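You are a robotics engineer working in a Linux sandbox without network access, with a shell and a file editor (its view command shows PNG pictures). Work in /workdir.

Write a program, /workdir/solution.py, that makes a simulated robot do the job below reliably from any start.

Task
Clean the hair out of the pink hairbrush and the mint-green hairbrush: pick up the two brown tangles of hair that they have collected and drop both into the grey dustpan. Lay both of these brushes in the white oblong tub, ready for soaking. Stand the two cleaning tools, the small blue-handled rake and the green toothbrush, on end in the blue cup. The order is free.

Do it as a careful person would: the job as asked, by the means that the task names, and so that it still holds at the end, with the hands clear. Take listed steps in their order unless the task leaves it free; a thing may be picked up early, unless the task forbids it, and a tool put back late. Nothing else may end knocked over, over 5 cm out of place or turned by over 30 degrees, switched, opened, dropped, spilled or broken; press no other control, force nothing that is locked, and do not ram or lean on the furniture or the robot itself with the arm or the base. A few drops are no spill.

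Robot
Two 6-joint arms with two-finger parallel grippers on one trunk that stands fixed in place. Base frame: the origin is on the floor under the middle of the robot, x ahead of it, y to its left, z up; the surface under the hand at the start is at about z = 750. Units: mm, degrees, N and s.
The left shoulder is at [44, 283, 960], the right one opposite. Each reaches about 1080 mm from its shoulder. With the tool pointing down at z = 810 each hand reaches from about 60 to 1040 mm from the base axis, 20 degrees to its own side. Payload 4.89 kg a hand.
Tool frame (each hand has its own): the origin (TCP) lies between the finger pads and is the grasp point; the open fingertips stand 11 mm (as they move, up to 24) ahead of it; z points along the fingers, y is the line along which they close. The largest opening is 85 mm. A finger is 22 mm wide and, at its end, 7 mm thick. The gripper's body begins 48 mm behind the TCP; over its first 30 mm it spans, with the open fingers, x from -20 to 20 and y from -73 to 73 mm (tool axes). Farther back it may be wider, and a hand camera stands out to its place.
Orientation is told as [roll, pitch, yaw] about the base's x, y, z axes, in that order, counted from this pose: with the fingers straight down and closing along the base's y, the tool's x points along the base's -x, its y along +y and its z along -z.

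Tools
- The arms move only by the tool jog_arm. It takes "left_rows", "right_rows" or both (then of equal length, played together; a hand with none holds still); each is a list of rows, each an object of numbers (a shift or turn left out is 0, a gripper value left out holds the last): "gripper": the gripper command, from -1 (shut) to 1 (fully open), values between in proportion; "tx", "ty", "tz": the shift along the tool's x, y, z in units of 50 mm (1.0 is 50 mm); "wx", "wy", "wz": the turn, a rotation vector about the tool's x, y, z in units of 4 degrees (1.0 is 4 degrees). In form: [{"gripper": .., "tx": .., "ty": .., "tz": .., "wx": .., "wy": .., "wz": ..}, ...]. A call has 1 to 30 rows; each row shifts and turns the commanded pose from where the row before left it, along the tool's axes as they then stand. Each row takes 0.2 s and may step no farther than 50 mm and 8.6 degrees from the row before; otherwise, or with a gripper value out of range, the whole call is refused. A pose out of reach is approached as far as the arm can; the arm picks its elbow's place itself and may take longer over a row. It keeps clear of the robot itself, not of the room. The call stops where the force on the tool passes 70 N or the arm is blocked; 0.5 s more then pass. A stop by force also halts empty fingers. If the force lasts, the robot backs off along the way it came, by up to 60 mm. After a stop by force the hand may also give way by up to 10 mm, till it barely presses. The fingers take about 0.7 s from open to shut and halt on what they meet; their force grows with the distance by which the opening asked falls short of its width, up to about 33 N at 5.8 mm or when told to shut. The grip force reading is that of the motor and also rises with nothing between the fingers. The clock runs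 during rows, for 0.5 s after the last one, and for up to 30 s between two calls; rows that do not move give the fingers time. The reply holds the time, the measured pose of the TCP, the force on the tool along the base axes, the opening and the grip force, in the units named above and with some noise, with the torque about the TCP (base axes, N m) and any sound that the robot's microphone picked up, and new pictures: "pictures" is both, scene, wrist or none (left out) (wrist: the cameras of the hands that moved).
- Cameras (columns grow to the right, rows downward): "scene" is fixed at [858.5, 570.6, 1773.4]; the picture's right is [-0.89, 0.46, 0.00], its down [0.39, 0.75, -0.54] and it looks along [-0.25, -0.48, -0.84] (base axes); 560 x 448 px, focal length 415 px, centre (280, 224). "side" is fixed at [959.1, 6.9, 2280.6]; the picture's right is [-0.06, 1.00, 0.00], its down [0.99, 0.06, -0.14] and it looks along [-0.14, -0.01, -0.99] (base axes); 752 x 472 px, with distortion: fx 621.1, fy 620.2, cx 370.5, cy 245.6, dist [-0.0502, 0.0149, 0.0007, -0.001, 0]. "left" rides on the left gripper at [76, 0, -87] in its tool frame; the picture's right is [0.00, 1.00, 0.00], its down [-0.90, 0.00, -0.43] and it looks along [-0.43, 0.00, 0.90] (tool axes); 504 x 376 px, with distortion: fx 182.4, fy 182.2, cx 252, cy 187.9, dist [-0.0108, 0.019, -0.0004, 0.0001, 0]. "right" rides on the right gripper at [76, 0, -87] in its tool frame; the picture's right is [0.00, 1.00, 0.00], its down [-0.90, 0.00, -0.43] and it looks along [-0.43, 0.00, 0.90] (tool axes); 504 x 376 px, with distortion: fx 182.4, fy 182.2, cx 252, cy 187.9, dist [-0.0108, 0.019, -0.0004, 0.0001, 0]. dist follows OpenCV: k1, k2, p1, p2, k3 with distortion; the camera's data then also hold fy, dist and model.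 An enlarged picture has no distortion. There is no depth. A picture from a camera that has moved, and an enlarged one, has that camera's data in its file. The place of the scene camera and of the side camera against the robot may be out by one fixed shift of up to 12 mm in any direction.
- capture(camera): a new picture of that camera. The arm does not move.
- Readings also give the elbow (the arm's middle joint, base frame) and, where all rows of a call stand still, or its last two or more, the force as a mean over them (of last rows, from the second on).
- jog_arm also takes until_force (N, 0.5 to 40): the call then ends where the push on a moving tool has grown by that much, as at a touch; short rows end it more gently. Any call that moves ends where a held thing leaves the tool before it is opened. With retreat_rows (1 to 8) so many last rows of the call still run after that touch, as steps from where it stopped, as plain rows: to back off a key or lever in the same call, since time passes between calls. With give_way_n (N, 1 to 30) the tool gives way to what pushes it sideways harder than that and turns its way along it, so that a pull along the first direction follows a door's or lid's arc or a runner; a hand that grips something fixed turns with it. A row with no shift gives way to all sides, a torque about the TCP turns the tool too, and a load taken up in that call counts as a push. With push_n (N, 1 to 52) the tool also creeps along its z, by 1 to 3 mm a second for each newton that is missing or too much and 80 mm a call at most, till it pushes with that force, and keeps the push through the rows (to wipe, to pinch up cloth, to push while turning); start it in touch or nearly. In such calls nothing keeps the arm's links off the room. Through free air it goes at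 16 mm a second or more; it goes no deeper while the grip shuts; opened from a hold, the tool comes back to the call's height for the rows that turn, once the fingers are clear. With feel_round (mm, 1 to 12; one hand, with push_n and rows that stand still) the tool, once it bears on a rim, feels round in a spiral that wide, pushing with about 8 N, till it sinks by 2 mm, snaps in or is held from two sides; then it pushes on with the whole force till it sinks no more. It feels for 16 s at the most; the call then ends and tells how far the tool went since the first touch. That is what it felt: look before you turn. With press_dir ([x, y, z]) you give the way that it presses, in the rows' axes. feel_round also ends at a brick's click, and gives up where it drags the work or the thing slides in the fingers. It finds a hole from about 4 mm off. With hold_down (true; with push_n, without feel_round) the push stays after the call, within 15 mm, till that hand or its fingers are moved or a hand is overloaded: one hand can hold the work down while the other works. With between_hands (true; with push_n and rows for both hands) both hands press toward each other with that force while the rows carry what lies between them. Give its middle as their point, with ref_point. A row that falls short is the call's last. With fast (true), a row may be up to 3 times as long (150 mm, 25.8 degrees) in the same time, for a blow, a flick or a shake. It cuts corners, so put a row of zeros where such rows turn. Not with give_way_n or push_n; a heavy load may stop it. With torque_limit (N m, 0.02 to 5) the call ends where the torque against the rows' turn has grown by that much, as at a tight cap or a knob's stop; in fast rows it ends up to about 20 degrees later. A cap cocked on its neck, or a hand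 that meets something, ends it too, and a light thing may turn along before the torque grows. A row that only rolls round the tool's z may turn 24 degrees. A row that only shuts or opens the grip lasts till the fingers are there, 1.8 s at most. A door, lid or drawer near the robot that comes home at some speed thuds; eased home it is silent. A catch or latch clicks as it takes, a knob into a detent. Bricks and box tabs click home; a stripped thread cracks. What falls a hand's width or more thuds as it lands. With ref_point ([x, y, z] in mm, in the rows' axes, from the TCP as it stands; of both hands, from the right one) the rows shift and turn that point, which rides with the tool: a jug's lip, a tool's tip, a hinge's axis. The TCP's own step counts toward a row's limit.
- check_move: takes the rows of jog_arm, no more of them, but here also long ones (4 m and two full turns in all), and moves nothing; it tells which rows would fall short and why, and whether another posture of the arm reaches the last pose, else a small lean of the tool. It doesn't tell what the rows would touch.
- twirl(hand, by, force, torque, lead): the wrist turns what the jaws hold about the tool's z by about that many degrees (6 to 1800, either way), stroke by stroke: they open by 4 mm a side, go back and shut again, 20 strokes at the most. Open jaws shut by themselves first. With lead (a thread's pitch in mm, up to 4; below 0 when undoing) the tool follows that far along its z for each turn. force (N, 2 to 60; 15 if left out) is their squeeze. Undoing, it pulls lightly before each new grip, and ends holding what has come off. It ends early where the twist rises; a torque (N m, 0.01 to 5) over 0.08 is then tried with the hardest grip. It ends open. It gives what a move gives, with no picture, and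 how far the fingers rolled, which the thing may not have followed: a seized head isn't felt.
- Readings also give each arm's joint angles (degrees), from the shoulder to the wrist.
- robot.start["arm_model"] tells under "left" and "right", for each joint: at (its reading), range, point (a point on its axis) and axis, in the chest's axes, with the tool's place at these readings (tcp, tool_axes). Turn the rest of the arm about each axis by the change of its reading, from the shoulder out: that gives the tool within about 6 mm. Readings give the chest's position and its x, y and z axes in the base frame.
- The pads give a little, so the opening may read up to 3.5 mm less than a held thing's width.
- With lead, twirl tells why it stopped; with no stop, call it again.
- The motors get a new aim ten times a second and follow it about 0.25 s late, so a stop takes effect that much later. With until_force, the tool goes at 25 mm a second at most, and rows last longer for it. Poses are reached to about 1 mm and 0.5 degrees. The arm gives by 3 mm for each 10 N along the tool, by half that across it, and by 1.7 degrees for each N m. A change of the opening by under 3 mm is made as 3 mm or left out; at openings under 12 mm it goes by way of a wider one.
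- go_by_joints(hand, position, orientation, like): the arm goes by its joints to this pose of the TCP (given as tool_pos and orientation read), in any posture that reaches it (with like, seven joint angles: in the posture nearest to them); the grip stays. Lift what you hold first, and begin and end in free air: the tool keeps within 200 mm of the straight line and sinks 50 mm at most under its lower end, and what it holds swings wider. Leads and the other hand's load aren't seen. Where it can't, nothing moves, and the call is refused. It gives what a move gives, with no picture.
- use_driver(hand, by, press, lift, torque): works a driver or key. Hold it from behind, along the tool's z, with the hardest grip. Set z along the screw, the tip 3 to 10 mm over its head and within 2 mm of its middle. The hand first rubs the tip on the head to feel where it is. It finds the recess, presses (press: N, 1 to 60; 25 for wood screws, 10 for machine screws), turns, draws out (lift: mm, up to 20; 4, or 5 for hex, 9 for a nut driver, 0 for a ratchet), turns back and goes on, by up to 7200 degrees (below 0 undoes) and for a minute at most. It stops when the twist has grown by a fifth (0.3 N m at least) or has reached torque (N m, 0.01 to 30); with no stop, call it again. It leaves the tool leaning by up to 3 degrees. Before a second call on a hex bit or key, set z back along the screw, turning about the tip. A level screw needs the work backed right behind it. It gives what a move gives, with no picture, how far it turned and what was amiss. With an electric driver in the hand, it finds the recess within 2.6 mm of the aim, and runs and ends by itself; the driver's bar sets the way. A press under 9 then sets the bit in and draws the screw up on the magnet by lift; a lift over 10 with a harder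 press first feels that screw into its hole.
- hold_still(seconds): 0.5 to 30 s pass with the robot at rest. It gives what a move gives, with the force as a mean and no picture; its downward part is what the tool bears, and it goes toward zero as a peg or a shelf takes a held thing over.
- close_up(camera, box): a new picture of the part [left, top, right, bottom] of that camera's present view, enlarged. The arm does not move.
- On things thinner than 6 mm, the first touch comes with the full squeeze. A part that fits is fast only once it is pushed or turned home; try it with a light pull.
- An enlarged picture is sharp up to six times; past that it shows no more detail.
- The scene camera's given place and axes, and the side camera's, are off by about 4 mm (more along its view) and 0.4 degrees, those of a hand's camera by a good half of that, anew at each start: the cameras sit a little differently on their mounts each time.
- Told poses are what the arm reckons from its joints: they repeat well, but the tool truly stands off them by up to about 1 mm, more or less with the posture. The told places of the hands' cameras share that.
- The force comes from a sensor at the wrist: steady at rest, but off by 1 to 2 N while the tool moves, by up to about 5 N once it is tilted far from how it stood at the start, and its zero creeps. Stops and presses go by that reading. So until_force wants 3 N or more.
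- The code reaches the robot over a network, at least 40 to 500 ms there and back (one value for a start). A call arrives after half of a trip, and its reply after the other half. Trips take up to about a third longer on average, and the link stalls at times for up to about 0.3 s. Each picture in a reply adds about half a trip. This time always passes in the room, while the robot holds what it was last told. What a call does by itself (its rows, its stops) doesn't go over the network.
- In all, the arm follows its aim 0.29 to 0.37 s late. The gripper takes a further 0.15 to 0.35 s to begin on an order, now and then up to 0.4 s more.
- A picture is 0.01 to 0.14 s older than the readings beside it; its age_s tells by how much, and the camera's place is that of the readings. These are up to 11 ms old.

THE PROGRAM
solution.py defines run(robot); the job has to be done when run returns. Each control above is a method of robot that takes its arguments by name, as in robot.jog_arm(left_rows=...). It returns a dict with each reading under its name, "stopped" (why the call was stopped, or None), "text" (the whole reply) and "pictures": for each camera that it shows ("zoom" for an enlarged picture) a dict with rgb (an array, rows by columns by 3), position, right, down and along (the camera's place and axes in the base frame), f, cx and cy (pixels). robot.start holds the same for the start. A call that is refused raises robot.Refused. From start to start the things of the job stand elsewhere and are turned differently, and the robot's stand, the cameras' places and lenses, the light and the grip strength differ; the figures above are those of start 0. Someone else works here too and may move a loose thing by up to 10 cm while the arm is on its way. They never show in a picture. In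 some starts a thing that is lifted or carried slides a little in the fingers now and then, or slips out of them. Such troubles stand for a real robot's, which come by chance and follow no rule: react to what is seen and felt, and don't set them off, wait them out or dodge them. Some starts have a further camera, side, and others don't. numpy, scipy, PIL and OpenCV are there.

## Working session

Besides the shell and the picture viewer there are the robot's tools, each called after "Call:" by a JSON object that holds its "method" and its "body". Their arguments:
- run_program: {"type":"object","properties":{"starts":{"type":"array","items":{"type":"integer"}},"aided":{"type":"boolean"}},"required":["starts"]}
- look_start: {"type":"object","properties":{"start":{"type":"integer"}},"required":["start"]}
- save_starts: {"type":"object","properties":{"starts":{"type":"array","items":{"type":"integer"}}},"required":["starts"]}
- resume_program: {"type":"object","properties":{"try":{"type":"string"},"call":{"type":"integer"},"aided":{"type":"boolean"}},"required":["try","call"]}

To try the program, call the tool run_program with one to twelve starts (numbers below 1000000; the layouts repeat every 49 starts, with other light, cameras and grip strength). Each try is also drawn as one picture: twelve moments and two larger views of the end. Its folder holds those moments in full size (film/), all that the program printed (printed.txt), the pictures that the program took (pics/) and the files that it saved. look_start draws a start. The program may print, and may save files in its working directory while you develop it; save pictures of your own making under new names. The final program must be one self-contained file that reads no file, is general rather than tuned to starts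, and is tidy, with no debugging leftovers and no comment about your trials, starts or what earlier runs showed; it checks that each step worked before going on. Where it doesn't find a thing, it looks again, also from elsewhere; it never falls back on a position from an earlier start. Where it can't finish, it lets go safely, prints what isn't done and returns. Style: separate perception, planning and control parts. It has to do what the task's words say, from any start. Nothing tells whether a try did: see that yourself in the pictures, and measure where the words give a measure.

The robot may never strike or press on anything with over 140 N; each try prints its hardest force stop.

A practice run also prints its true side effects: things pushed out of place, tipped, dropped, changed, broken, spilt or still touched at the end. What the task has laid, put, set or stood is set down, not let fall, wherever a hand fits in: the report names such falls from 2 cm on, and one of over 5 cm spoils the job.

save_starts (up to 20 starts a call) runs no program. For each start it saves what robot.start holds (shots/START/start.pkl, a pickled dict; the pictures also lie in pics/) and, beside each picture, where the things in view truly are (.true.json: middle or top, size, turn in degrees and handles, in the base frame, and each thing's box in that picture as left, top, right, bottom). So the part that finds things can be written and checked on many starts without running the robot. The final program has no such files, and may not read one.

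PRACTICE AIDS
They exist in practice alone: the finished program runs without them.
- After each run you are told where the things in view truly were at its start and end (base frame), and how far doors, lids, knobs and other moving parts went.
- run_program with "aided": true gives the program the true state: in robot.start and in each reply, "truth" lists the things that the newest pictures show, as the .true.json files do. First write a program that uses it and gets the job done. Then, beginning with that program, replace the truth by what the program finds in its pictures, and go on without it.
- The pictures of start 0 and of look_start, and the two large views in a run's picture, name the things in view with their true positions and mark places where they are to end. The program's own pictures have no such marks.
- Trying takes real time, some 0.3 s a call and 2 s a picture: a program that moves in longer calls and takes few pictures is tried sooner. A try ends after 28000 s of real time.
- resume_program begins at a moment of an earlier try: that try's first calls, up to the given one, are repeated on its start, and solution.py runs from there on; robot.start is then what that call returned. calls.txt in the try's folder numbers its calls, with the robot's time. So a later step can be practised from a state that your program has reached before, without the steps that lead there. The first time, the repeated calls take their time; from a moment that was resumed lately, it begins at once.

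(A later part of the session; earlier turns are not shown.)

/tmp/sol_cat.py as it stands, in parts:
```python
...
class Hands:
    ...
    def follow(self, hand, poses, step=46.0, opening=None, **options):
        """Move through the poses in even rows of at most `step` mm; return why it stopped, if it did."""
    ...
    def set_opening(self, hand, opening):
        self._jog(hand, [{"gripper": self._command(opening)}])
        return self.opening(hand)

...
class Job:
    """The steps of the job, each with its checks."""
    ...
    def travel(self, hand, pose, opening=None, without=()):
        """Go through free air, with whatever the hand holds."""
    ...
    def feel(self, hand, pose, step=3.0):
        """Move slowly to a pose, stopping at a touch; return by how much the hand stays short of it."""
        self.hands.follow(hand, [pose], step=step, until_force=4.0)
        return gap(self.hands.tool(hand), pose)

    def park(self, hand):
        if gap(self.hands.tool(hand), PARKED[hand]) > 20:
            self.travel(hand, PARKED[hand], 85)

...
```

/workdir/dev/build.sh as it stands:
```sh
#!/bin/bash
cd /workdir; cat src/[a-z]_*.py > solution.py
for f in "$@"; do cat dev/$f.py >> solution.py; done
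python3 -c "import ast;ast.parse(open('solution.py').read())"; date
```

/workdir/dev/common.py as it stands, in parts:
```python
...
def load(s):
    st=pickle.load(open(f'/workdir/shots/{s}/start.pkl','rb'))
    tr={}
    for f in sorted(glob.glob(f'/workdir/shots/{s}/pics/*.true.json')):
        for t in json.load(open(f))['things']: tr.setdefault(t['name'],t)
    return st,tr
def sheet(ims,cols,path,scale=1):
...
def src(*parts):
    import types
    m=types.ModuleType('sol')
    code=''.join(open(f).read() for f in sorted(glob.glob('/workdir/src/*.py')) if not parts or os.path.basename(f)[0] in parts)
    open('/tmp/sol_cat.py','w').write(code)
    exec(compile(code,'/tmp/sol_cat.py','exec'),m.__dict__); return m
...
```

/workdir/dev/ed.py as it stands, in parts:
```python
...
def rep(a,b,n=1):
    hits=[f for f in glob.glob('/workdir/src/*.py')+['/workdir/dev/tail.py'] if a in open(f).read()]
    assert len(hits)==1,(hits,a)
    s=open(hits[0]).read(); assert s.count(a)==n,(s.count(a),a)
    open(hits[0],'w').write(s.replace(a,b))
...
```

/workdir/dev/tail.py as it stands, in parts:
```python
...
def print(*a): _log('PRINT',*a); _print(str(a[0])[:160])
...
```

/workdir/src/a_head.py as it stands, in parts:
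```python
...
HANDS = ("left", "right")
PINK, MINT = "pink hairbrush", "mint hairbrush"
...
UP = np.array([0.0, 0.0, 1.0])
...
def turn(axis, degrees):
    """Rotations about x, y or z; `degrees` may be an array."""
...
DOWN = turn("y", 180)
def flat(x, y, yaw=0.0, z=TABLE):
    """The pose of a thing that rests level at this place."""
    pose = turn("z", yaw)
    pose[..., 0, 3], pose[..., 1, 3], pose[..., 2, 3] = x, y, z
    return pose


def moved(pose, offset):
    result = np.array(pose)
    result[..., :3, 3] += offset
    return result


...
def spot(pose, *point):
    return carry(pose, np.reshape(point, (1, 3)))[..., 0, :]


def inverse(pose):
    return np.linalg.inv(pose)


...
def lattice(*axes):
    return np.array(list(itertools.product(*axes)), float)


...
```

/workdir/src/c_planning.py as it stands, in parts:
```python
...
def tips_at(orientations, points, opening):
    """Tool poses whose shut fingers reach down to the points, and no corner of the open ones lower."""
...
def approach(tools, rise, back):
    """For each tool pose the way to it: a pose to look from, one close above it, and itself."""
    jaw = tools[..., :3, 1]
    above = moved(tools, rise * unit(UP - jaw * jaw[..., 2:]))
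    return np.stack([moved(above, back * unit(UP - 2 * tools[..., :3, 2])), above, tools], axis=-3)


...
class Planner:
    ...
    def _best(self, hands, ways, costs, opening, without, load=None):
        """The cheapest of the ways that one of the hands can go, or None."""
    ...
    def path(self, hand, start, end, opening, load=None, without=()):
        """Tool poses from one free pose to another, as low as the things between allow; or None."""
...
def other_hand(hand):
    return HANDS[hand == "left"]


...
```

```bash
cd /workdir; for s in 1 2 4 8; do tail -1 runs/007_start$s/log.txt; stat -c %y runs/007_start$s/log.txt; done
cat > dev/lg.sh <<'E'
#!/bin/bash
# usage: lg.sh run from to
awk -v a=$2 -v b=$3 '$1>=a && $1<=b' /workdir/runs/$1/log.txt | grep -v " survey \|/park\|survey/" | sed -E 's/^ *([0-9.]+) +[0-9]+ +/\1 /; s/hairbrush//; s/the commanded pose is now the measured one//; s/ jog / /; s/, / /g; s/\/home_in//' | cut -c1-${4:-190}
E
chmod +x dev/lg.sh; dev/lg.sh 007_start1 7 50 | grep -v "locate \(tub\|dust\|cup\|rake\|tooth\)"; echo; dev/lg.sh 007_start1 480 560| grep -v "locate \(tub\|dust\|mint\|pink\)"
```

```text
 549.8 1216 PRINT Not done: hair tangle, toothbrush
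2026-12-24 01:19:34.288387054 +0000
 619.0 1320 PRINT Not done: hair tangle, toothbrush
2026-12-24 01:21:19.246128201 +0000
 469.1 1037 PRINT Not done: hair tangle, pink hairbrush, rake, toothbrush
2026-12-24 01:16:35.450140946 +0000
 792.6 1573 PRINT Not done: toothbrush
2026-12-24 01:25:31.320180890 +0000
7.6 locate mint  [864.  -4. 750.] 33 score 0.60 err -0.7 -0.5 2.7
7.6 locate pink  [1040. -261.  750.] -62 score 0.79 err 3.8 1.5 1.1
7.6 tangles [([894.0 0.0 794.0] 'mint ') ([1076.0 -345.0 782.0] 'pink hairbrush')] true [[1080.0 -340.0 781.0] [894.0 8.0 794.0]]
22.5 #10 l 10 pinch [877.7 6.5 903.8] [0 -20 -15] w 85.3 F [0.8 0.0 -0.3] 
25.4 #11 capture left pinch shot 4
25.4 locate mint  [864.  -3. 750.] 28 score 0.87 err 0.3 -0.2 -1.5
25.4 tangles [([891.0 8.0 794.0] 'mint ')] true [[1080.0 -340.0 781.0] [894.0 8.0 794.0]]
25.4 #12 l 1 pinch/descend [877.9 7.1 904.0] [0 -20 -15] w 54.4 F [1.0 -0.6 0.7] 
27.5 #13 l 3 pinch/descend [886.9 8.8 852.7] [0 -20 -15] w 54.4 F [0.6 0.1 0.6] 
28.8 #14 l 14 pinch/descend/feel [887.0 8.8 812.1] [0 -20 -15] w 54.4 F [0.2 -0.5 0.7] 
32.2 #15 l 1 pinch [887.0 8.8 812.1] [0 -20 -15] w 0.4 F [0.3 -0.4 0.6] 
33.9 #16 l 5 pinch/withdraw [874.8 12.5 905.0] [0 -20 -16] w 0.4 F [0.4 -0.5 -0.4] 
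35.5 #17 capture left pinch shot 5
35.5 TRUTH long hair tangle ([884.0 10.0 886.0] None None)
35.5 TRUTH mint  ([807.0 -41.0 810.0] 36.0 26)
35.5 tangles [] true [[1080.0 -340.0 781.0] [884.0 10.0 886.0]]
35.5 #18 l 7 drop_in_dustpan [626.1 -109.9 937.3] [0 0 -30] w 0.4 F [0.1 1.2 -0.1] 
38.1 #19 capture left drop_in_dustpan shot 6
38.1 TRUTH long hair tangle ([629.0 -111.0 916.0] None None)
38.1 TRUTH mint  ([666.0 -169.0 826.0] 124.0 37)
38.1 #20 l 6 drop_in_dustpan [628.8 -105.0 806.0] [0 0 -30] w 0.4 F [-1.9 4.4 17.4] 
40.9 #21 l 1 drop_in_dustpan [628.9 -105.0 806.9] [0 0 -30] w 54.0 F [-0.3 0.5 0.1] 
44.1 #22 l 7 drop_in_dustpan/withdraw [626.3 -105.4 928.5] [0 0 -30] w 54.4 F [-0.1 1.0 -0.3] 
46.1 #23 capture left drop_in_dustpan shot 7
46.1 TRUTH long hair tangle ([599.0 -70.0 758.0] None None)
46.1 TRUTH mint  ([678.0 -187.0 770.0] 121.0 6)
46.1 tangles [([600.0 -71.0 760.0] 'dustpan')] true [[1080.0 -340.0 781.0] [599.0 -70.0 758.0]]

483.9 #223 l 2 put_down/descend/feel [811.9 388.6 786.9] [20 0 54] w 21.6 F [-0.3 1.8 -0.8] 
485.0 #224 l 1 put_down [812.0 388.6 786.9] [20 0 54] w 34.9 F [-0.3 2.2 -0.7] 
486.2 #225 l 8 put_down/withdraw [847.4 363.6 924.3] [20 0 54] w 34.9 F [-0.1 1.9 -0.6] 
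489.4 #226 l 1 put_down [847.4 363.6 924.2] [20 0 54] w 85.3 F [0.0 1.8 -0.8] 
491.1 #227 capture left put_down shot 70
491.1 TRUTH pink  ([812.0 403.0 768.0] 53.0 0)
491.1 #228 l 6 pick_up [600.9 442.2 878.3] [0 28 31] w 85.3 F [-1.0 1.9 -0.5] 
493.5 #229 capture left pick_up shot 71
493.5 locate rake [533. 400. 750.] -149 score 0.95 err -0.4 -1.2 0.1
493.5 #230 close_up left pick_up shot 72
493.5 locate rake [532. 400. 750.] -149 score 1.12 err 0.4 -1.1 0.1
493.5 #231 l 1 pick_up/descend [601.2 442.5 878.0] [0 28 31] w 39.9 F [-1.1 1.6 -0.3] 
495.9 #232 l 4 pick_up/descend [578.6 428.4 803.0] [0 28 31] w 39.9 F [-1.0 2.2 0.2] 
497.3 #233 l 9 pick_up/descend/feel [579.5 428.0 777.5] [0 28 31] w 39.9 F [-0.5 2.3 -0.2] 
499.8 #234 l 1 pick_up [579.4 428.0 777.5] [0 28 31] w 18.1 F [-0.7 2.3 -0.2] 
501.2 #235 l 6 pick_up/withdraw [601.7 441.2 878.7] [0 28 31] w 18.1 F [-1.0 1.6 -0.5] 
503.1 #236 l 16 put_down [825.3 -223.3 1050.4] [-1 -62 -40] w 18.1 F [1.8 -0.7 -0.6] 
507.0 #237 capture left put_down shot 73
507.0 TRUTH brush-cleaning rake ([841.0 -237.0 995.0] -134.0 90)
507.0 inhand rake [-0.2 -0.  -4.3] pitch 1.8 score 1.16 true mid in assumed frame [ 0.3  0.5 -0.4] in fitted [0.1 0.5 3.9]
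507.0 locate cup [ 886. -268.  750.] -4 score 0.90 err 0.6 0.1 0.0
507.0 #238 l 4 put_down/descend [869.0 -254.1 990.9] [-1 -62 -39] w 18.1 F [2.1 -0.7 -0.5] 
508.7 #239 l 30 put_down/descend/feel [870.0 -255.0 902.4] [-1 -62 -39] w 18.1 F [1.9 -0.5 -0.4] 
515.4 #240 l 9 put_down/descend/feel [870.5 -255.3 875.5] [-1 -62 -39] w 18.1 F [2.4 -0.4 -0.4] 
517.9 #241 l 1 put_down [870.6 -255.3 875.4] [-1 -62 -39] w 43.7 F [2.1 -0.5 -0.1] 
519.3 #242 l 8 put_down/leave_cup [795.8 -191.6 926.7] [-1 -62 -39] w 43.7 F [2.0 -1.1 -0.5] 
521.6 #243 l 3 put_down/leave_cup [805.4 -201.3 1036.2] [0 -40 -40] w 85.3 F [1.0 -0.4 0.1] 
523.4 #244 capture left put_down/leave_cup shot 74
523.4 TRUTH brush-cleaning rake ([873.0 -259.0 810.0] -40.0 106)
523.4 #245 close_up left put_down/leave_cup shot 75
523.4 locate cup [ 885. -268.  750.] -1 score 1.06 err 0.5 0.0 -0.0
528.8 #247 r 20 pick_up [526.6 180.4 879.1] [0 28 -3] w 85.3 F [-2.3 0.9 -0.6] 
533.7 #248 capture right pick_up shot 76
533.7 locate toothbrush [476. 179. 750.] 178 score 0.96 err -0.4 2.0 -0.5
533.7 #249 r 1 pick_up/descend [526.9 179.8 879.5] [0 28 -3] w 31.3 F [-2.5 0.6 -0.5] 
535.9 #250 r 4 pick_up/descend [501.9 178.2 803.7] [0 28 -2] w 31.3 F [-2.4 1.1 -0.3] 
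537.3 #251 r 9 pick_up/descend/feel [502.3 178.2 778.2] [0 28 -2] w 31.3 F [-2.5 0.4 0.3] 
539.8 #252 r 1 pick_up [502.3 178.1 778.1] [0 28 -2] w 9.7 F [-2.1 0.4 -0.4] 
541.2 #253 r 6 pick_up/withdraw [527.3 177.4 878.4] [0 28 -2] w 9.7 F [-2.3 0.9 -0.6] 
543.2 #254 r 13 put_down [814.7 -278.7 1084.8] [0 -62 0] w 0.0 F [5.1 -2.3 -0.9] stopped in row 13 (right hand): the held thing left the tool; 
546.4 PRINT toothbrush: stopped in row 13 (right hand): the held thing left the tool; 
546.4 PRINT letting go: it is not in the fingers
546.4 #255 r 13 park [399.8 -639.7 1169.6] [0 0 0] w 85.3 F [0.6 -0.5 0.1] 
549.8 PRINT Not done: hair tangle toothbrush
```

```bash
cd /workdir; dev/lg.sh 007_start2 35 125 | grep -v "locate \(tub\|dust\|cup\|rake\|tooth\|pink\)"; echo; dev/lg.sh 007_start4 60 130 260| grep  "tangles\|PRINT"; grep -h -B2 "PRINT mint\|PRINT pink" runs/007_start[14]/log.txt | grep locate;  grep -h -B3 -A8 "left the tool" runs/007_start8/log.txt | cut -c1-200
```

```text
36.2 #15 r 1 pinch [858.9 -235.0 802.6] [0 0 15] w 1.2 F [-0.2 0.0 0.3] 
38.0 #16 r 5 pinch/withdraw [858.4 -235.9 897.6] [0 0 15] w 1.2 F [-0.1 -0.4 -0.6] 
39.9 #17 capture right pinch shot 5
39.9 TRUTH round hair tangle ([861.0 -234.0 882.0] None None)
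39.9 tangles [] true [[861.0 -234.0 882.0] [808.0 -55.0 794.0]]
39.9 #18 r 9 drop_in_dustpan [465.0 -285.7 939.9] [0 0 0] w 1.2 F [0.3 -0.1 0.5] 
43.8 #19 capture right drop_in_dustpan shot 6
43.8 TRUTH round hair tangle ([468.0 -285.0 924.0] None None)
43.8 #20 r 6 drop_in_dustpan [463.7 -286.9 797.5] [0 0 0] w 1.2 F [0.5 -0.8 0.3] 
46.7 #21 r 1 drop_in_dustpan [463.7 -286.9 797.5] [0 0 0] w 54.0 F [0.2 -0.3 0.5] 
48.4 #22 r 8 drop_in_dustpan/withdraw [464.8 -287.1 937.0] [0 0 0] w 54.0 F [0.6 0.0 -0.5] 
50.8 #23 capture right drop_in_dustpan shot 7
50.8 TRUTH round hair tangle ([469.0 -285.0 762.0] None None)
50.8 tangles [([474.0 -287.0 760.0] 'dustpan')] true [[469.0 -285.0 762.0] [808.0 -55.0 794.0]]
50.8 #24 r 10 pinch [811.8 -55.6 905.3] [0 0 15] w 85.2 F [0.6 -0.1 0.0] 
54.1 #25 capture right pinch shot 8
54.1 locate mint  [838. -73. 750.] 156 score 0.69 err -3.6 -1.6 0.2
54.1 tangles [([813.0 -54.0 794.0] 'mint ')] true [[469.0 -285.0 762.0] [808.0 -55.0 794.0]]
54.1 #26 r 1 pinch/descend [811.9 -55.8 904.9] [0 0 15] w 54.0 F [0.3 -0.4 0.4] 
56.3 #27 r 3 pinch/descend [813.0 -54.2 849.5] [0 0 15] w 54.0 F [0.3 0.2 0.2] 
57.8 #28 r 14 pinch/descend/feel [813.1 -54.2 809.4] [0 0 15] w 54.0 F [-0.2 -0.6 0.5] 
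61.6 #29 r 1 pinch [812.2 -53.7 808.3] [0 0 15] w 0.8 F [-0.1 -0.5 0.1] 
64.2 #30 r 5 pinch/withdraw [812.5 -54.1 904.7] [0 0 15] w 0.8 F [0.1 -0.5 -1.0] 
66.1 #31 capture right pinch shot 9
66.1 TRUTH long hair tangle ([808.0 -55.0 889.0] None None)
66.1 TRUTH mint  ([871.0 -90.0 813.0] 155.0 28)
66.1 tangles [([840.0 -50.0 794.0] 'mint ')] true [[469.0 -285.0 762.0] [808.0 -55.0 889.0]]
66.1 PRINT hair tangle: the tangle stayed behind
68.8 TRUTH long hair tangle ([854.0 -38.0 755.0] None None)
68.8 TRUTH mint  ([860.0 -94.0 764.0] 159.0 0)
76.9 locate mint  [862. -95. 750.] 160 score 0.69 err -2.6 -0.2 0.8
76.9 tangles [([473.0 -286.0 760.0] 'dustpan') ([857.0 -39.0 757.0] None)] true [[469.0 -285.0 762.0] [854.0 -38.0 755.0]]
92.2 #41 r 13 pinch [857.0 -39.3 868.9] [0 0 60] w 85.2 F [-0.4 -0.8 0.2] 
95.8 #42 capture right pinch shot 14
95.8 tangles [([856.0 -37.0 757.0] None)] true [[469.0 -285.0 762.0] [854.0 -38.0 755.0]]
95.8 #43 r 1 pinch/descend [856.7 -39.4 869.0] [0 0 60] w 54.4 F [-0.2 -0.6 0.3] 
97.8 #44 r 3 pinch/descend [856.7 -37.1 814.7] [0 0 60] w 54.4 F [0.7 -0.5 0.2] 
99.2 #45 r 14 pinch/descend/feel [856.7 -37.0 774.4] [0 0 60] w 54.4 F [-0.1 -0.4 0.0] 
102.9 #46 r 1 pinch [856.7 -37.0 774.4] [0 0 60] w 1.2 F [0.5 -0.4 0.2] 
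105.1 #47 r 5 pinch/withdraw [855.4 -37.1 869.7] [0 0 60] w 1.2 F [0.6 -0.7 -0.5] 
107.0 #48 capture right pinch shot 15
107.0 TRUTH long hair tangle ([853.0 -40.0 851.0] None None)
107.0 tangles [([870.0 -14.0 757.0] None)] true [[469.0 -285.0 762.0] [853.0 -40.0 851.0]]
107.0 PRINT hair tangle: the tangle stayed behind
109.9 TRUTH long hair tangle ([829.0 -83.0 782.0] None None)
117.9 locate mint  [862. -99. 750.] 163 score 0.62 err -3.3 4.1 3.9
117.9 tangles [([474.0 -286.0 760.0] 'dustpan') ([826.0 -90.0 794.0] 'mint ')] true [[469.0 -285.0 762.0] [829.0 -83.0 782.0]]

64.5 tangles [] true [[422.0 -65.0 759.0] [772.0 65.0 889.0]]
74.0 tangles [([344.0 -57.0 760.0] 'dustpan')] true [[422.0 -65.0 759.0] [346.0 -55.0 759.0]]
80.4 tangles [] true [[422.0 -65.0 759.0] [346.0 -55.0 759.0]]
80.4 PRINT hair tangle: the tangle is no longer where it was
90.7 tangles [([425.0 -64.0 760.0] 'dustpan') ([347.0 -54.0 760.0] 'dustpan') ([513.0 -636.0 757.0] None)] true [[422.0 -65.0 759.0] [346.0 -55.0 759.0]]
108.9 tangles [] true [[422.0 -65.0 759.0] [346.0 -55.0 759.0]]
108.9 PRINT hair tangle: the tangle is no longer where it was
120.1 tangles [([425.0 -65.0 760.0] 'dustpan') ([347.0 -54.0 760.0] 'dustpan') ([515.0 -638.0 757.0] None)] true [[422.0 -65.0 759.0] [346.0 -55.0 759.0]]
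 151.2  357       locate tub [706. 445. 750.] 55 score 0.51 err -25.9 146.5 1.0
 297.2  731       locate tub [850. 396. 750.] 54 score 0.59 err 18.9 0.8 0.2
 355.3  862       locate tub [852. 395. 750.] 57 score 0.57 err 19.3 -0.5 2.8
 178.9  436       locate tub [787. 225. 750.] 10 score 0.40 err -96.2 76.2 9.8
 311.4  739       locate tub [776. 302. 750.] 1 score 0.58 err -84.8 -0.9 1.4
 398.6  902       locate tub [739. 154. 750.] 0 score 0.60 err -47.6 147.3 -0.4
 452.9 1009       locate tub [642. 403. 750.] 91 score 0.47 err 48.6 -101.6 -88.9
 629.8 1283 #244 jog r 9 pick_up/descend/feel [847.2, -222.3, 778.9] [0, 28, -120] w 31.7 F [1.1, -1.1, 0.5] 
 632.7 1286 #245 jog r 1 pick_up [847.2, -222.3, 778.9] [0, 28, -120] w 9.3 F [0.9, -0.8, 0.4] 
 634.6 1290 #246 jog r 6 pick_up/withdraw [835.8, -244.1, 878.3] [0, 28, -119] w 9.3 F [1.3, -1.6, -0.7] 
 636.8 1299 #247 jog r 18 put_down/home_in [905.8, -315.5, 1079.2] [6, -60, -6] w 0.0 F [0.3, -5.3, -0.8] stopped in row 18 (right hand): the held thing left the tool; the commanded pose is now the me
 641.5 1299 PRINT toothbrush: stopped in row 18 (right hand): the held thing left the tool; the commanded pose is now the measured one
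 641.5 1299 PRINT letting go: it is not in the fingers
 641.5 1302 #248 jog r 6 survey [759.3, -230.0, 1223.2] [0, -14, 0] w 84.8 F [0.7, -1.5, -0.6] 
 643.9 1304 #249 close_up right survey shot 69
 643.9 1304       TRUTH old toothbrush ([919.0, -243.0, 757.0], -9.0, 84)
 643.9 1307 #250 jog r 7 survey [470.0, -230.1, 1223.3] [0, 1, 0] w 84.8 F [0.4, -0.6, 0.3] 
 647.0 1308 #251 close_up right survey shot 70
 647.0 1312 #252 jog l 8 survey [469.2, 299.5, 1223.3] [0, 1, 0] w 85.1 F [1.1, -0.9, 0.1] 
 650.4 1313 #253 close_up left survey shot 71
```

```bash
cd /workdir; cat > dev/sh.py <<'E'
#!/usr/bin/env python3
# sh.py cols run:i,j,k ...
import sys;sys.path.insert(0,'/workdir/dev')
from common import *
ims=[]
for a in sys.argv[2:]:
    r,ix=a.split(':');S=pickle.load(open(f'/workdir/runs/{r}/shots.pkl','rb'))
    for i in ix.split(','):
        im=np.ascontiguousarray(S[int(i)]['rgb']).astype(np.float32); im=np.clip(255*(im/np.percentile(im,99.5))**0.75,0,255).astype(np.uint8)
        cv2.putText(im,f'{r} {i}',(4,14),0,0.5,(255,255,0),1); ims.append(im)
if os.path.exists('/workdir/viz/s.png'): os.remove('/workdir/viz/s.png')
sheet(ims,int(sys.argv[1]),'/workdir/viz/s.png',min(1,1600/(504*int(sys.argv[1]))))
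E
chmod +x dev/sh.py; dev/sh.py 3 007_start1:4,5,6 007_start2:8,9,15
```

```text
(no output)
```

View /workdir/viz/s.png

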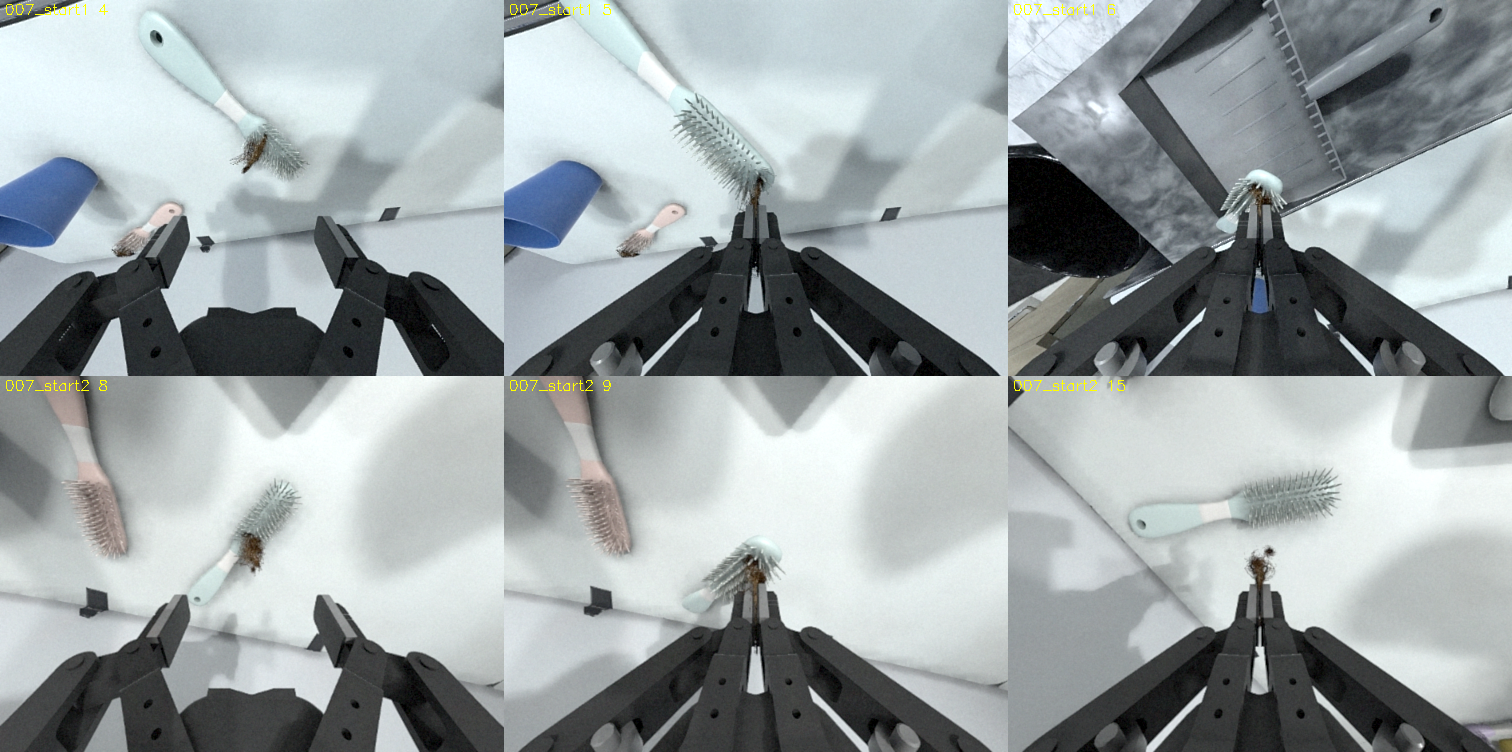

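```bash
cd /workdir; cat dev/lib0.py; python3 - <<'E'
import sys;sys.path.insert(0,'dev')
from common import *
m=src('a')
for s in range(8):
    st,tr=load(s)
    for t,b in(('long hair tangle','mint hairbrush'),('round hair tangle','pink hairbrush')):
        B=m.flat(*tr[b]['centre'][:2],tr[b]['yaw'])
        print(s,t,m.spot(m.inverse(B),tr[t]['centre']).round(1),{k:v for k,v in tr[t].items() if k not in('name','centre','box')},tr[b]['yaw'])
print(tr['mint hairbrush'])
E
grep -h "pinch\|TRUTH\|PRINT" runs/007_start8/log.txt | head -70 | cut -c1-170; grep -h "pinch \|TRUTH" runs/007_start4/log.txt | head -12 | cut -c1-170
```

```text
import pickle, time
import numpy as np, cv2
from scipy.spatial.transform import Rotation as Rot
DOWN=np.diag([-1.,1,-1])
def rpy2R(o): return Rot.from_euler('xyz',o,degrees=True).as_matrix()@DOWN
class Bot:
    def __init__(s,robot): s.r=robot; s.last=robot.start; s.shots=[]
    def pose(s,h): return np.array(s.last[h+'_tool_pos'],float),rpy2R(s.last[h+'_orientation'])
    def rows(s,p0,R0,p1,R1,step=45,turn=8):
        w=Rot.from_matrix(R0.T@R1).as_rotvec(degrees=True)
        n=max(1,int(np.ceil(max(np.linalg.norm(p1-p0)/step,np.linalg.norm(w)/turn))))
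        out=[];R=R0;dR=Rot.from_rotvec(w/n,degrees=True).as_matrix()
        for i in range(n):
            t=R.T@(p1-p0)/n/50
            out.append(dict(tx=t[0],ty=t[1],tz=t[2],wx=w[0]/n/4,wy=w[1]/n/4,wz=w[2]/n/4)); R=R@dR
        return [{k:float(v) for k,v in r.items()} for r in out]
    def move(s,h,p,R,step=45,**kw):
        rows=s.rows(*s.pose(h),np.array(p,float),R,step)
        for i in range(0,len(rows),30):
            s.last=s.r.jog_arm(**{h+'_rows':rows[i:i+30]},**kw)
        q,Q=s.pose(h)
        print('move',h,np.round(p),'err',(q-p).round(1),Rot.from_matrix(Q.T@R).as_rotvec(degrees=True).round(2),s.last['stopped'],s.last[h+'_wrist_force'],s.last[h+'_joint angles'],s.last['t'])
        return s.last
    def grip(s,h,g,n=1):
        s.last=s.r.jog_arm(**{h+'_rows':[dict(gripper=g)]*n})
        print('grip',g,s.last[h+'_gripper_width'],s.last[h+'_grip_force'],s.last[h+'_wrist_force'],s.last['stopped'],s.last['t'])
    def shot(s,cam,box=None,tag=''):
        r=s.r.capture(camera=cam) if box is None else s.r.close_up(camera=cam,box=[int(b) for b in box])
        p=dict(list(r['pictures'].values())[0]); p['tag']=tag;p['cam']=cam;p['truth']=r.get('truth');p['box']=box
        p['poses']={h:s.pose(h) for h in ('left','right')}
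        s.shots.append(p); return p,r
    def save(s): pickle.dump(s.shots,open('shots.pkl','wb'))
def proj(p,X):
    d=np.array(X,float)-p['position']; z=d@p['along']
    return np.array([p['cx']+p['f']*(d@p['right'])/z,p['cy']+p['f']*(d@p['down'])/z])
0 long hair tangle [29.9 -5.6 44. ] {'corners': [[883.0, -29.0, 774.0], [875.0, -25.0, 786.0], [863.0, -47.0, 810.0], [873.0, -49.0, 790.0]], 'top_z': 818.0} -33.0
0 round hair tangle [92.6  1.2 31. ] {'corners': [[924.0, -381.0, 779.0], [912.0, -361.0, 778.0], [892.0, -365.0, 783.0], [898.0, -395.0, 778.0]], 'top_z': 787.0} -19.0
1 long hair tangle [31.5 -5.5 44. ] {'corners': [[903.0, -2.0, 792.0], [896.0, 18.0, 770.0], [883.0, 15.0, 785.0], [897.0, -7.0, 810.0]], 'top_z': 817.0} 30.0
1 round hair tangle [92.6  1.1 31. ] {'corners': [[1094.0, -332.0, 778.0], [1077.0, -321.0, 783.0], [1061.0, -346.0, 778.0], [1089.0, -354.0, 779.0]], 'top_z': 787.0} -63.0
2 long hair tangle [31.1 -5.9 44. ] {'corners': [[818.0, -43.0, 810.0], [808.0, -43.0, 790.0], [801.0, -64.0, 774.0], [809.0, -67.0, 786.0]], 'top_z': 818.0} 156.0
2 round hair tangle [92.6  2.8 31. ] {'corners': [[876.0, -229.0, 780.0], [855.0, -219.0, 778.0], [840.0, -232.0, 783.0], [861.0, -255.0, 778.0]], 'top_z': 787.0} 12.0
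3 long hair tangle [31.2 -6.  44. ] {'corners': [[1064.0, 147.0, 790.0], [1055.0, 162.0, 770.0], [1043.0, 158.0, 786.0], [1059.0, 138.0, 810.0]], 'top_z': 818.0} 35.0
3 round hair tangle [92.2  2.7 31. ] {'corners': [[1086.0, -190.0, 778.0], [1077.0, -171.0, 783.0], [1050.0, -184.0, 778.0], [1069.0, -206.0, 779.0]], 'top_z': 787.0} -96.0
4 long hair tangle [31.5 -5.9 44. ] {'corners': [[789.0, 64.0, 810.0], [783.0, 73.0, 790.0], [765.0, 72.0, 770.0], [763.0, 60.0, 786.0]], 'top_z': 818.0} 97.0
4 round hair tangle [92.1  1.6 31. ] {'corners': [[678.0, -375.0, 778.0], [675.0, -355.0, 783.0], [645.0, -360.0, 778.0], [658.0, -386.0, 780.0]], 'top_z': 787.0} -112.0
5 long hair tangle [31.8 -5.5 44. ] {'corners': [[797.0, -1.0, 770.0], [797.0, 12.0, 786.0], [772.0, 3.0, 810.0], [779.0, -5.0, 790.0]], 'top_z': 818.0} -73.0
5 round hair tangle [92.   1.8 31. ] {'corners': [[871.0, -213.0, 778.0], [850.0, -192.0, 779.0], [834.0, -209.0, 778.0], [844.0, -227.0, 783.0]], 'top_z': 787.0} 87.0
6 long hair tangle [30.7 -6.6 44. ] {'corners': [[985.0, 198.0, 770.0], [988.0, 210.0, 786.0], [962.0, 207.0, 810.0], [964.0, 200.0, 792.0]], 'top_z': 818.0} -87.0
6 round hair tangle [92.9  1.9 31. ] {'corners': [[796.0, -169.0, 783.0], [767.0, -158.0, 778.0], [765.0, -187.0, 780.0], [788.0, -187.0, 778.0]], 'top_z': 787.0} -141.0
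7 long hair tangle [32.2 -5.7 44. ] {'corners': [[939.0, 17.0, 770.0], [932.0, 27.0, 786.0], [916.0, 7.0, 810.0], [923.0, 3.0, 792.0]], 'top_z': 817.0} -40.0
7 round hair tangle [92.9  1.6 31. ] {'corners': [[866.0, -356.0, 778.0], [859.0, -337.0, 783.0], [830.0, -348.0, 778.0], [849.0, -371.0, 780.0]], 'top_z': 787.0} -99.0
{'name': 'mint hairbrush', 'centre': [908.0, 40.0, 764.0], 'size': [224.0, 48.0, 29.0], 'yaw': -40.0, 'tilt': 0, 'foot_top_z': [750.0, 779.0], 'box': [183, 215, 226, 262]}
  55.8   96       TRUTH long hair tangle ([955.0, 185.0, 794.0], None, None)
  55.8   96       TRUTH mint hairbrush ([953.0, 154.0, 764.0], 98.0, 0)
  85.2  159       TRUTH round hair tangle ([981.0, -132.0, 781.0], None, None)
  85.2  159       TRUTH pink hairbrush ([891.0, -153.0, 764.0], 12.0, 0)
  85.2  170 #33 jog r 16 pinch/home_in/park [400.1, -640.5, 1169.3] [0, 0, 0] w 85.1 F [-0.4, -0.3, -0.3] 
  90.7  181 #34 jog l 17 pinch/home_in [946.2, 187.4, 906.8] [0, -10, -15] w 85.1 F [0.7, -0.2, -0.2] 
  96.0  183 #35 capture left pinch/home_in shot 10
  96.0  190 #36 jog l 1 pinch/descend [946.3, 187.1, 905.7] [0, -10, -15] w 54.4 F [0.2, 0.1, -0.1] 
  99.8  194 #37 jog l 3 pinch/descend [954.5, 185.0, 850.7] [0, -10, -15] w 54.4 F [1.0, -0.6, -0.4] 
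 101.5  201 #38 jog l 14 pinch/descend/feel [954.4, 184.9, 811.2] [0, -10, -15] w 54.4 F [0.7, -0.6, -0.7] 
 105.4  209 #39 jog l 1 pinch [954.4, 184.9, 811.2] [0, -10, -15] w 1.3 F [1.0, -0.5, -0.6] 
 107.5  221 #40 jog l 5 pinch/withdraw [948.7, 186.0, 905.7] [0, -10, -15] w 1.3 F [1.2, -0.6, -1.3] 
 109.7  225 #41 capture left pinch shot 11
 109.7  225       TRUTH long hair tangle ([948.0, 187.0, 888.0], None, None)
 109.7  225       TRUTH mint hairbrush ([955.0, 115.0, 812.0], 99.0, 28)
 113.9  250       TRUTH long hair tangle ([541.0, -138.0, 921.0], None, None)
 113.9  250       TRUTH mint hairbrush ([809.0, 12.0, 764.0], 177.0, 0)
 121.9  280       TRUTH long hair tangle ([552.0, -144.0, 759.0], None, None)
 121.9  290 #48 jog l 19 pinch/home_in/park [402.0, 640.7, 1170.8] [0, 0, 0] w 85.1 F [0.8, -0.5, -0.4] 
 127.5  301 #49 jog r 18 pinch/home_in [954.8, -135.1, 899.7] [0, -20, 15] w 85.1 F [0.1, -1.5, -0.2] 
 133.2  304 #50 capture right pinch/home_in shot 14
 133.2  310 #51 jog r 1 pinch/descend [954.9, -134.0, 899.1] [0, -20, 15] w 54.1 F [-0.4, -1.1, -0.6] 
 136.8  313 #52 jog r 3 pinch/descend [971.9, -133.4, 845.4] [0, -20, 15] w 54.1 F [0.3, -1.7, -0.1] 
 138.5  319 #53 jog r 14 pinch/descend/feel [972.8, -132.7, 805.5] [0, -20, 15] w 54.1 F [0.4, -1.6, 0.0] 
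 142.4  326 #54 jog r 1 pinch [972.8, -132.7, 805.7] [0, -20, 15] w 0.0 F [-0.2, -2.0, 0.1] 
 144.5  331 #55 jog r 5 pinch/withdraw [961.3, -136.1, 898.4] [0, -20, 15] w 0.0 F [0.3, -1.8, -0.3] 
 146.6  333 #56 capture right pinch shot 15
 146.6  333       TRUTH round hair tangle ([1014.0, -115.0, 755.0], None, None)
 146.6  333 PRINT hair tangle: the tangle stayed behind
 160.4  396 #65 jog l 11 pinch/home_in/park [400.5, 640.5, 1168.8] [0, 0, 0] w 85.1 F [0.4, -1.0, 0.1] 
 174.3  404 #66 jog r 14 pinch/home_in [971.4, -129.0, 894.8] [0, -30, 15] w 85.1 F [0.5, -1.1, 0.5] 
 178.2  406 #67 capture right pinch/home_in shot 20
 178.2  410 #68 jog r 1 pinch/home_in [992.5, -120.3, 868.3] [0, -30, 15] w 85.1 F [1.2, -2.2, 0.0] 
 180.5  411 #69 capture right pinch/home_in shot 21
 180.5  415 #70 jog r 1 pinch/descend [992.4, -120.3, 868.8] [0, -30, 15] w 54.4 F [0.9, -2.3, -0.6] 
 182.9  418 #71 jog r 3 pinch/descend [1010.1, -116.6, 816.4] [0, -30, 15] w 54.4 F [1.0, -2.5, 0.1] 
 184.6  426 #72 jog r 14 pinch/descend/feel [1008.4, -116.4, 777.3] [0, -30, 15] w 54.4 F [0.3, -2.6, -0.1] 
 188.4  437 #73 jog r 1 pinch [1008.5, -116.5, 777.9] [0, -30, 15] w 0.0 F [0.5, -2.0, 1.5] 
 190.8  452 #74 jog r 5 pinch/withdraw [991.1, -121.3, 867.7] [0, -30, 15] w 0.0 F [0.2, -2.7, -0.6] 
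 192.9  457 #75 capture right pinch shot 22
 192.9  457       TRUTH round hair tangle ([999.0, -122.0, 837.0], None, None)
 196.6  486       TRUTH round hair tangle ([608.0, -183.0, 910.0], None, None)
 204.8  523       TRUTH round hair tangle ([621.0, -174.0, 759.0], None, None)
 231.2  584       TRUTH mint hairbrush ([763.0, 280.0, 916.0], -99.0, 19)
 249.0  624       TRUTH mint hairbrush ([815.0, 286.0, 768.0], -97.0, 0)
 280.1  681       TRUTH pink hairbrush ([803.0, 307.0, 909.0], -99.0, 14)
 297.9  708       TRUTH pink hairbrush ([752.0, 280.0, 768.0], -98.0, 0)
 326.0  757       TRUTH brush-cleaning rake ([921.0, -306.0, 996.0], -59.0, 90)
 345.6  792       TRUTH brush-cleaning rake ([966.0, -312.0, 808.0], -11.0, 113)
 367.6  828       TRUTH old toothbrush ([931.0, -318.0, 1055.0], 83.0, 90)
 367.6  828 PRINT toothbrush: the cup is no longer where it was
 373.2  839       TRUTH old toothbrush ([852.0, -214.0, 852.0], -119.0, 3)
 385.4  861       TRUTH old toothbrush ([860.0, -199.0, 758.0], -119.0, 0)
 435.6  948       TRUTH old toothbrush ([930.0, -314.0, 1058.0], 118.0, 90)
 435.6  948 PRINT toothbrush: the cup is no longer where it was
 441.0  960       TRUTH old toothbrush ([852.0, -215.0, 852.0], -119.0, 2)
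 453.2  980       TRUTH old toothbrush ([862.0, -199.0, 758.0], -120.0, 0)
 502.2 1063       TRUTH old toothbrush ([928.0, -315.0, 1057.0], -126.0, 90)
 502.2 1064 PRINT toothbrush: the cup is no longer where it was
 507.8 1074       TRUTH old toothbrush ([853.0, -215.0, 853.0], -120.0, 2)
 520.0 1093       TRUTH old toothbrush ([862.0, -199.0, 758.0], -120.0, 0)
 572.3 1180       TRUTH old toothbrush ([929.0, -316.0, 1058.0], -177.0, 90)
 572.3 1180 PRINT toothbrush: the cup is no longer where it was
 577.9 1191       TRUTH old toothbrush ([851.0, -213.0, 853.0], -120.0, 2)
 590.5 1213       TRUTH old toothbrush ([860.0, -200.0, 758.0], -120.0, 0)
 641.5 1299 PRINT toothbrush: stopped in row 18 (right hand): the held thing left the tool; the commanded pose is now the measured one
 641.5 1299 PRINT letting go: it is not in the fingers
 643.9 1304       TRUTH old toothbrush ([919.0, -243.0, 757.0], -9.0, 84)
 692.0 1389       TRUTH old toothbrush ([867.0, -145.0, 757.0], -17.0, 84)
 711.7 1423       TRUTH old toothbrush ([864.0, -119.0, 855.0], -89.0, 84)
  32.1   64 #15 jog r 1 pinch [665.2, -367.8, 802.9] [0, 0, 60] w 1.3 F [0.1, -0.5, 2.4] 
  35.5   72 #17 capture right pinch shot 5
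  35.5   72       TRUTH round hair tangle ([662.0, -370.0, 882.0], None, None)
  38.1   87       TRUTH round hair tangle ([424.0, -56.0, 922.0], None, None)
  44.7  113       TRUTH round hair tangle ([422.0, -65.0, 759.0], None, None)
  60.9  145 #30 jog l 1 pinch [777.0, 63.5, 809.7] [0, 0, -15] w 1.3 F [0.1, 0.0, 0.7] 
  64.5  158 #32 capture left pinch shot 9
  64.5  158       TRUTH long hair tangle ([772.0, 65.0, 889.0], None, None)
  64.5  158       TRUTH mint hairbrush ([776.0, -13.0, 812.0], 96.0, 28)
  67.5  178       TRUTH long hair tangle ([333.0, -52.0, 922.0], None, None)
  67.5  178       TRUTH mint hairbrush ([578.0, -32.0, 791.0], 164.0, 15)
  74.0  207       TRUTH long hair tangle ([346.0, -55.0, 759.0], None, None)
```

```bash
cd /workdir; ls runs | head -30 | tr '\n' ' '; for r in runs/00[1-4]_*; do echo $r; grep -c . $r/printed.txt; done; sed -n '/^def run/,$p' runs/004_start0/solution.py; cut -c1-220 runs/004_start0/printed.txt | tail -50
```

```text
003_start0 004_start0 005_start0 005_start1 005_start10 005_start11 005_start2 005_start3 005_start4 005_start5 005_start6 005_start7 005_start8 005_start9 006_start0 007_start1 007_start2 007_start4 007_start8 runs/003_start0
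42
runs/004_start0
82
def run(robot):
    b=Bot(robot)
    T={t['name']:t for t in robot.start['truth']}
    for h,n,bn,tip,tilt in [('right','round hair tangle','pink hairbrush',778,0),('right','long hair tangle','mint hairbrush',790,-10)]:
        c=np.array(T[n]['centre']); yaw=T[bn]['yaw']
        R=Rot.from_euler('y',tilt,degrees=True).as_matrix()@rpy2R([0,0,yaw])
        g=np.array([c[0],c[1],tip])-R[:,2]*24
        b.move(h,g+[0,0,70],R); b.grip(h,0.3)
        zoomat(b,'scene',c)
        b.move(h,g+[0,0,20],R); b.shot(h,[168,130,336,256])
        b.move(h,g,R,step=5,until_force=4); b.shot(h,[168,130,336,256]);zoomat(b,'scene',c)
        b.grip(h,-1); b.shot(h,[168,130,336,256]);zoomat(b,'scene',c)
        tr(b,[n,bn])
        b.move(h,g+[0,0,15],R,step=5);print(b.last['text']); tr(b,[n,bn])
        b.move(h,g+[0,0,90],R,step=15); b.shot(h,[168,130,336,256]);tr(b,[n,bn])
        print(b.last[h+'_gripper_width'])
        d=np.array([585,-17+(30 if tilt else -30),790.])
        b.move(h,d+[0,0,100],R);b.move(h,d+[0,0,20 if tilt else 0],R);print(b.last[h+'_gripper_width'])
        b.grip(h,0.3);b.move(h,d+[0,0,130],R);b.shot(h,[100,0,404,220]);tr(b,[n,bn])
    b.save()
    {'name': 'pink hairbrush', 'centre': [820.0, -346.0, 764.0], 'size': [224.0, 48.0, 29.0], 'yaw': -18.0, 'tilt': 0, 'foot_top_z': [750.0, 779.0]}
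1.2
move right [585. -47. 890.] err [-1.9 -1.3 -0.4] [0.3 0.3 0.1] None [-0.5, 0.0, -0.8] [23.3, 27.0, 0.0, 95.0, 122.4, 90.0, 42.2] 16.0
move right [585. -47. 790.] err [-0.2 -0.9 -0.2] [ 0.1 -0.2  0.1] None [-0.1, -0.3, 0.2] [23.3, 35.7, 0.0, 98.4, 134.0, 89.8, 42.1] 17.3
1.2
grip 0.3 55.6 0.1 [-0.6, -0.1, 0.2] None 19.3
move right [585. -47. 920.] err [ 0.3  0.7 -0.1] [-0.1  0.   0.1] None [0.0, 0.2, -0.3] [23.5, 25.6, 0.0, 92.0, 117.5, 90.1, 42.3] 20.6
    {'name': 'round hair tangle', 'centre': [584.0, -49.0, 759.0], 'corners': [[600.0, -54.0, 758.0], [589.0, -34.0, 755.0], [569.0, -36.0, 760.0], [574.0, -67.0, 756.0]], 'top_z': 765.0}
    {'name': 'pink hairbrush', 'centre': [820.0, -346.0, 764.0], 'size': [224.0, 48.0, 29.0], 'yaw': -18.0, 'tilt': 0, 'foot_top_z': [750.0, 779.0]}
move right [870. -37. 884.] err [-0.4 -0.5  0.1] [-0.2   0.13 -0.08] None [-0.3, 0.1, -0.1] [17.6, 58.9, 0.0, 41.9, 110.2, 93.3, 50.4] 22.9
grip 0.3 55.6 0.0 [-0.1, -0.1, -0.2] None 23.7
move right [870. -37. 834.] err [0.5 0.5 0.5] [-0.19 -0.17 -0.01] None [0.1, 0.0, 0.2] [17.5, 61.4, 0.0, 44.4, 115.1, 93.0, 50.4] 24.9
move right [870. -37. 814.] err [ 0.3 -0.3 -0.2] [ 0.4  -0.16 -0.11] None [-0.1, 0.0, 0.1] [17.4, 62.2, 0.0, 46.1, 118.1, 92.6, 50.3] 26.7
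grip -1 0.8 32.5 [0.2, 0.2, -0.2] None 28.8
    {'name': 'long hair tangle', 'centre': [878.0, -40.0, 794.0], 'corners': [[888.0, -47.0, 797.0], [877.0, -29.0, 779.0], [868.0, -34.0, 792.0], [881.0, -50.0, 813.0]], 'top_z': 819.0}
    {'name': 'mint hairbrush', 'centre': [851.0, -17.0, 765.0], 'size': [224.0, 48.0, 29.0], 'yaw': -33.0, 'tilt': 4, 'foot_top_z': [748.0, 781.0]}
move right [870. -37. 829.] err [-0.2  0.8  0.6] [-0.1  -0.16 -0.11] None [-0.5, -0.3, -0.6] [17.6, 61.5, 0.0, 44.9, 115.9, 93.0, 50.4] 30.6
t: 30.6
left_tool_pos: [509.6, 233.4, 1145.1]
left_orientation: [-0.1, -0.1, -0.1]
left_wrist_force: [0.1, 0.4, -0.3]
left_moment: [-0.05, 0.01, -0.01]
left_gripper_width: 85.2
left_grip_force: 0.1
left_joint angles: [6.5, -3.3, 0.0, 92.9, 89.7, 89.9, 6.4]
left_elbow: [34.9, 416.0, 1384.1]
right_tool_pos: [869.6, -36.2, 829.2]
right_orientation: [5.4, -8.2, -33.5]
right_wrist_force: [-0.5, -0.3, -0.6]
right_moment: [0.05, -0.08, 0.0]
right_gripper_width: 0.8
right_grip_force: 32.9
right_joint angles: [17.6, 61.5, 0.0, 44.9, 115.9, 93.0, 50.4]
right_elbow: [414.0, -301.0, 1163.1]
right joints allow a turn about the tool's z of: [120.0, -220.0]
chest position: [0.1, 0.0, 960.0]
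chest axes: [[1.0, 0.0, 0.0], [0.0, 1.0, 0.0], [0.0, 0.0, 1.0]]
    {'name': 'long hair tangle', 'centre': [877.0, -39.0, 809.0], 'corners': [[888.0, -46.0, 813.0], [870.0, -32.0, 801.0], [867.0, -34.0, 800.0], [885.0, -49.0, 819.0]], 'top_z': 835.0}
    {'name': 'mint hairbrush', 'centre': [849.0, -19.0, 764.0], 'size': [224.0, 48.0, 29.0], 'yaw': -35.0, 'tilt': 0, 'foot_top_z': [750.0, 779.0]}
move right [870. -37. 904.] err [-0.2  0.3 -0.2] [-0.    0.23 -0.07] None [-0.4, -0.5, -0.7] [17.6, 58.1, 0.0, 40.7, 108.5, 93.2, 50.4] 32.6
    {'name': 'long hair tangle', 'centre': [877.0, -40.0, 884.0], 'corners': [[888.0, -47.0, 887.0], [870.0, -33.0, 875.0], [867.0, -34.0, 874.0], [886.0, -49.0, 893.0]], 'top_z': 909.0}
    {'name': 'mint hairbrush', 'centre': [849.0, -19.0, 764.0], 'size': [224.0, 48.0, 29.0], 'yaw': -35.0, 'tilt': 0, 'foot_top_z': [750.0, 779.0]}
0.8
move right [585.  13. 890.] err [-0.1 -1.9 -0.3] [-0.03  0.29  0.43] None [0.0, 0.0, -0.8] [29.9, 29.3, 0.0, 94.4, 132.6, 95.2, 62.1] 35.1
move right [585.  13. 810.] err [-0.6  0.6  0.7] [-0.19 -0.27 -0.02] None [-0.4, 0.1, 0.0] [30.0, 36.2, 0.0, 97.0, 141.6, 94.8, 62.7] 36.1
0.8
grip 0.3 55.6 0.0 [-0.1, -0.2, 0.0] None 37.8
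move right [585.  13. 920.] err [ 0.1 -0.6 -0.6] [ 0.21 -0.07 -0.01] None [0.5, -0.1, -0.9] [29.8, 27.3, 0.0, 92.6, 128.7, 94.8, 62.5] 39.0
    {'name': 'long hair tangle', 'centre': [606.0, 11.0, 759.0], 'corners': [[630.0, 15.0, 760.0], [589.0, 22.0, 761.0], [580.0, 15.0, 761.0], [625.0, 0.0, 763.0]], 'top_z': 764.0}
    {'name': 'mint hairbrush', 'centre': [849.0, -19.0, 764.0], 'size': [224.0, 48.0, 29.0], 'yaw': -35.0, 'tilt': 0, 'foot_top_z': [750.0, 779.0]}
```

```bash
cd /workdir; git init -q . 2>/dev/null; printf 'runs\nshots\nviz\npics\nstart0\n__pycache__\n' > .gitignore; git add -A >/dev/null; git commit -qm wip; cat > dev/mkexp.py <<'E'
import sys;sys.path.insert(0,'/workdir/dev')
from common import *
starts=[2,4,5,11,16,17,18,19,20,21,30,33]
key={tuple(load(s)[1]['mint hairbrush']['centre'][:2]):i for i,s in enumerate(starts)}
open('/workdir/dev/keys.py','w').write('KEY=%r\n'%key)
E
python3 dev/mkexp.py; cat > dev/exp1.py <<'E'

PAR=[(0,785,5),(0,785,20),(0,791,5),(0,791,20),(-30,785,5),(30,785,5),(60,785,5),(-60,785,5),(90,785,5),(0,780,5),(0,797,5),(60,793,5)]
def run(robot):
    T={t['name']:t for t in robot.start['truth']}
    i=min(KEY.items(),key=lambda k:np.hypot(*np.subtract(k[0],T[MINT]['centre'][:2])))[1]
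    rel,z,step=PAR[i][:3]
    j=Job(robot);H=j.hands
    B=flat(*T[MINT]['centre'][:2],T[MINT]['yaw']);c=T['long hair tangle']['centre']
    spin,pitch=lattice((0,180),(0,-10,10,-20,20)).T
    tools=tips_at(turn('z',T[MINT]['yaw']+rel+spin)@turn('y',pitch)@DOWN,np.array([c[0],c[1],z]),0)
    w=j.planner._best(HANDS,approach(tools,40,30),np.abs(pitch),54,())
    j.park(other_hand(w.hand));j.travel(w.hand,w.above,54);j.feel(w.hand,w.touch,4.5)
    def tr():
        r=robot.close_up(camera=w.hand,box=[168,130,336,256]);t={t['name']:t for t in r['truth']}
        b=t.get(MINT);g=t.get('long hair tangle')
        return (b and (b['centre'][2],b['tilt']),g and spot(inverse(B),g['centre']).round().tolist())
    width=H.set_opening(w.hand,0);a=tr()
    H.follow(w.hand,[moved(w.touch,20*UP)],step=step);b=tr()
    H.follow(w.hand,[moved(w.touch,60*UP)],step=step);c=tr()
    print(PAR[i],'tilt',round(np.degrees(np.arccos(-w.touch[2,2]))),width,a,b,c)
E
dev/build.sh keys exp1
```

```text
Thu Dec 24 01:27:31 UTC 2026bash: git: command not found
bash: git: command not found
```

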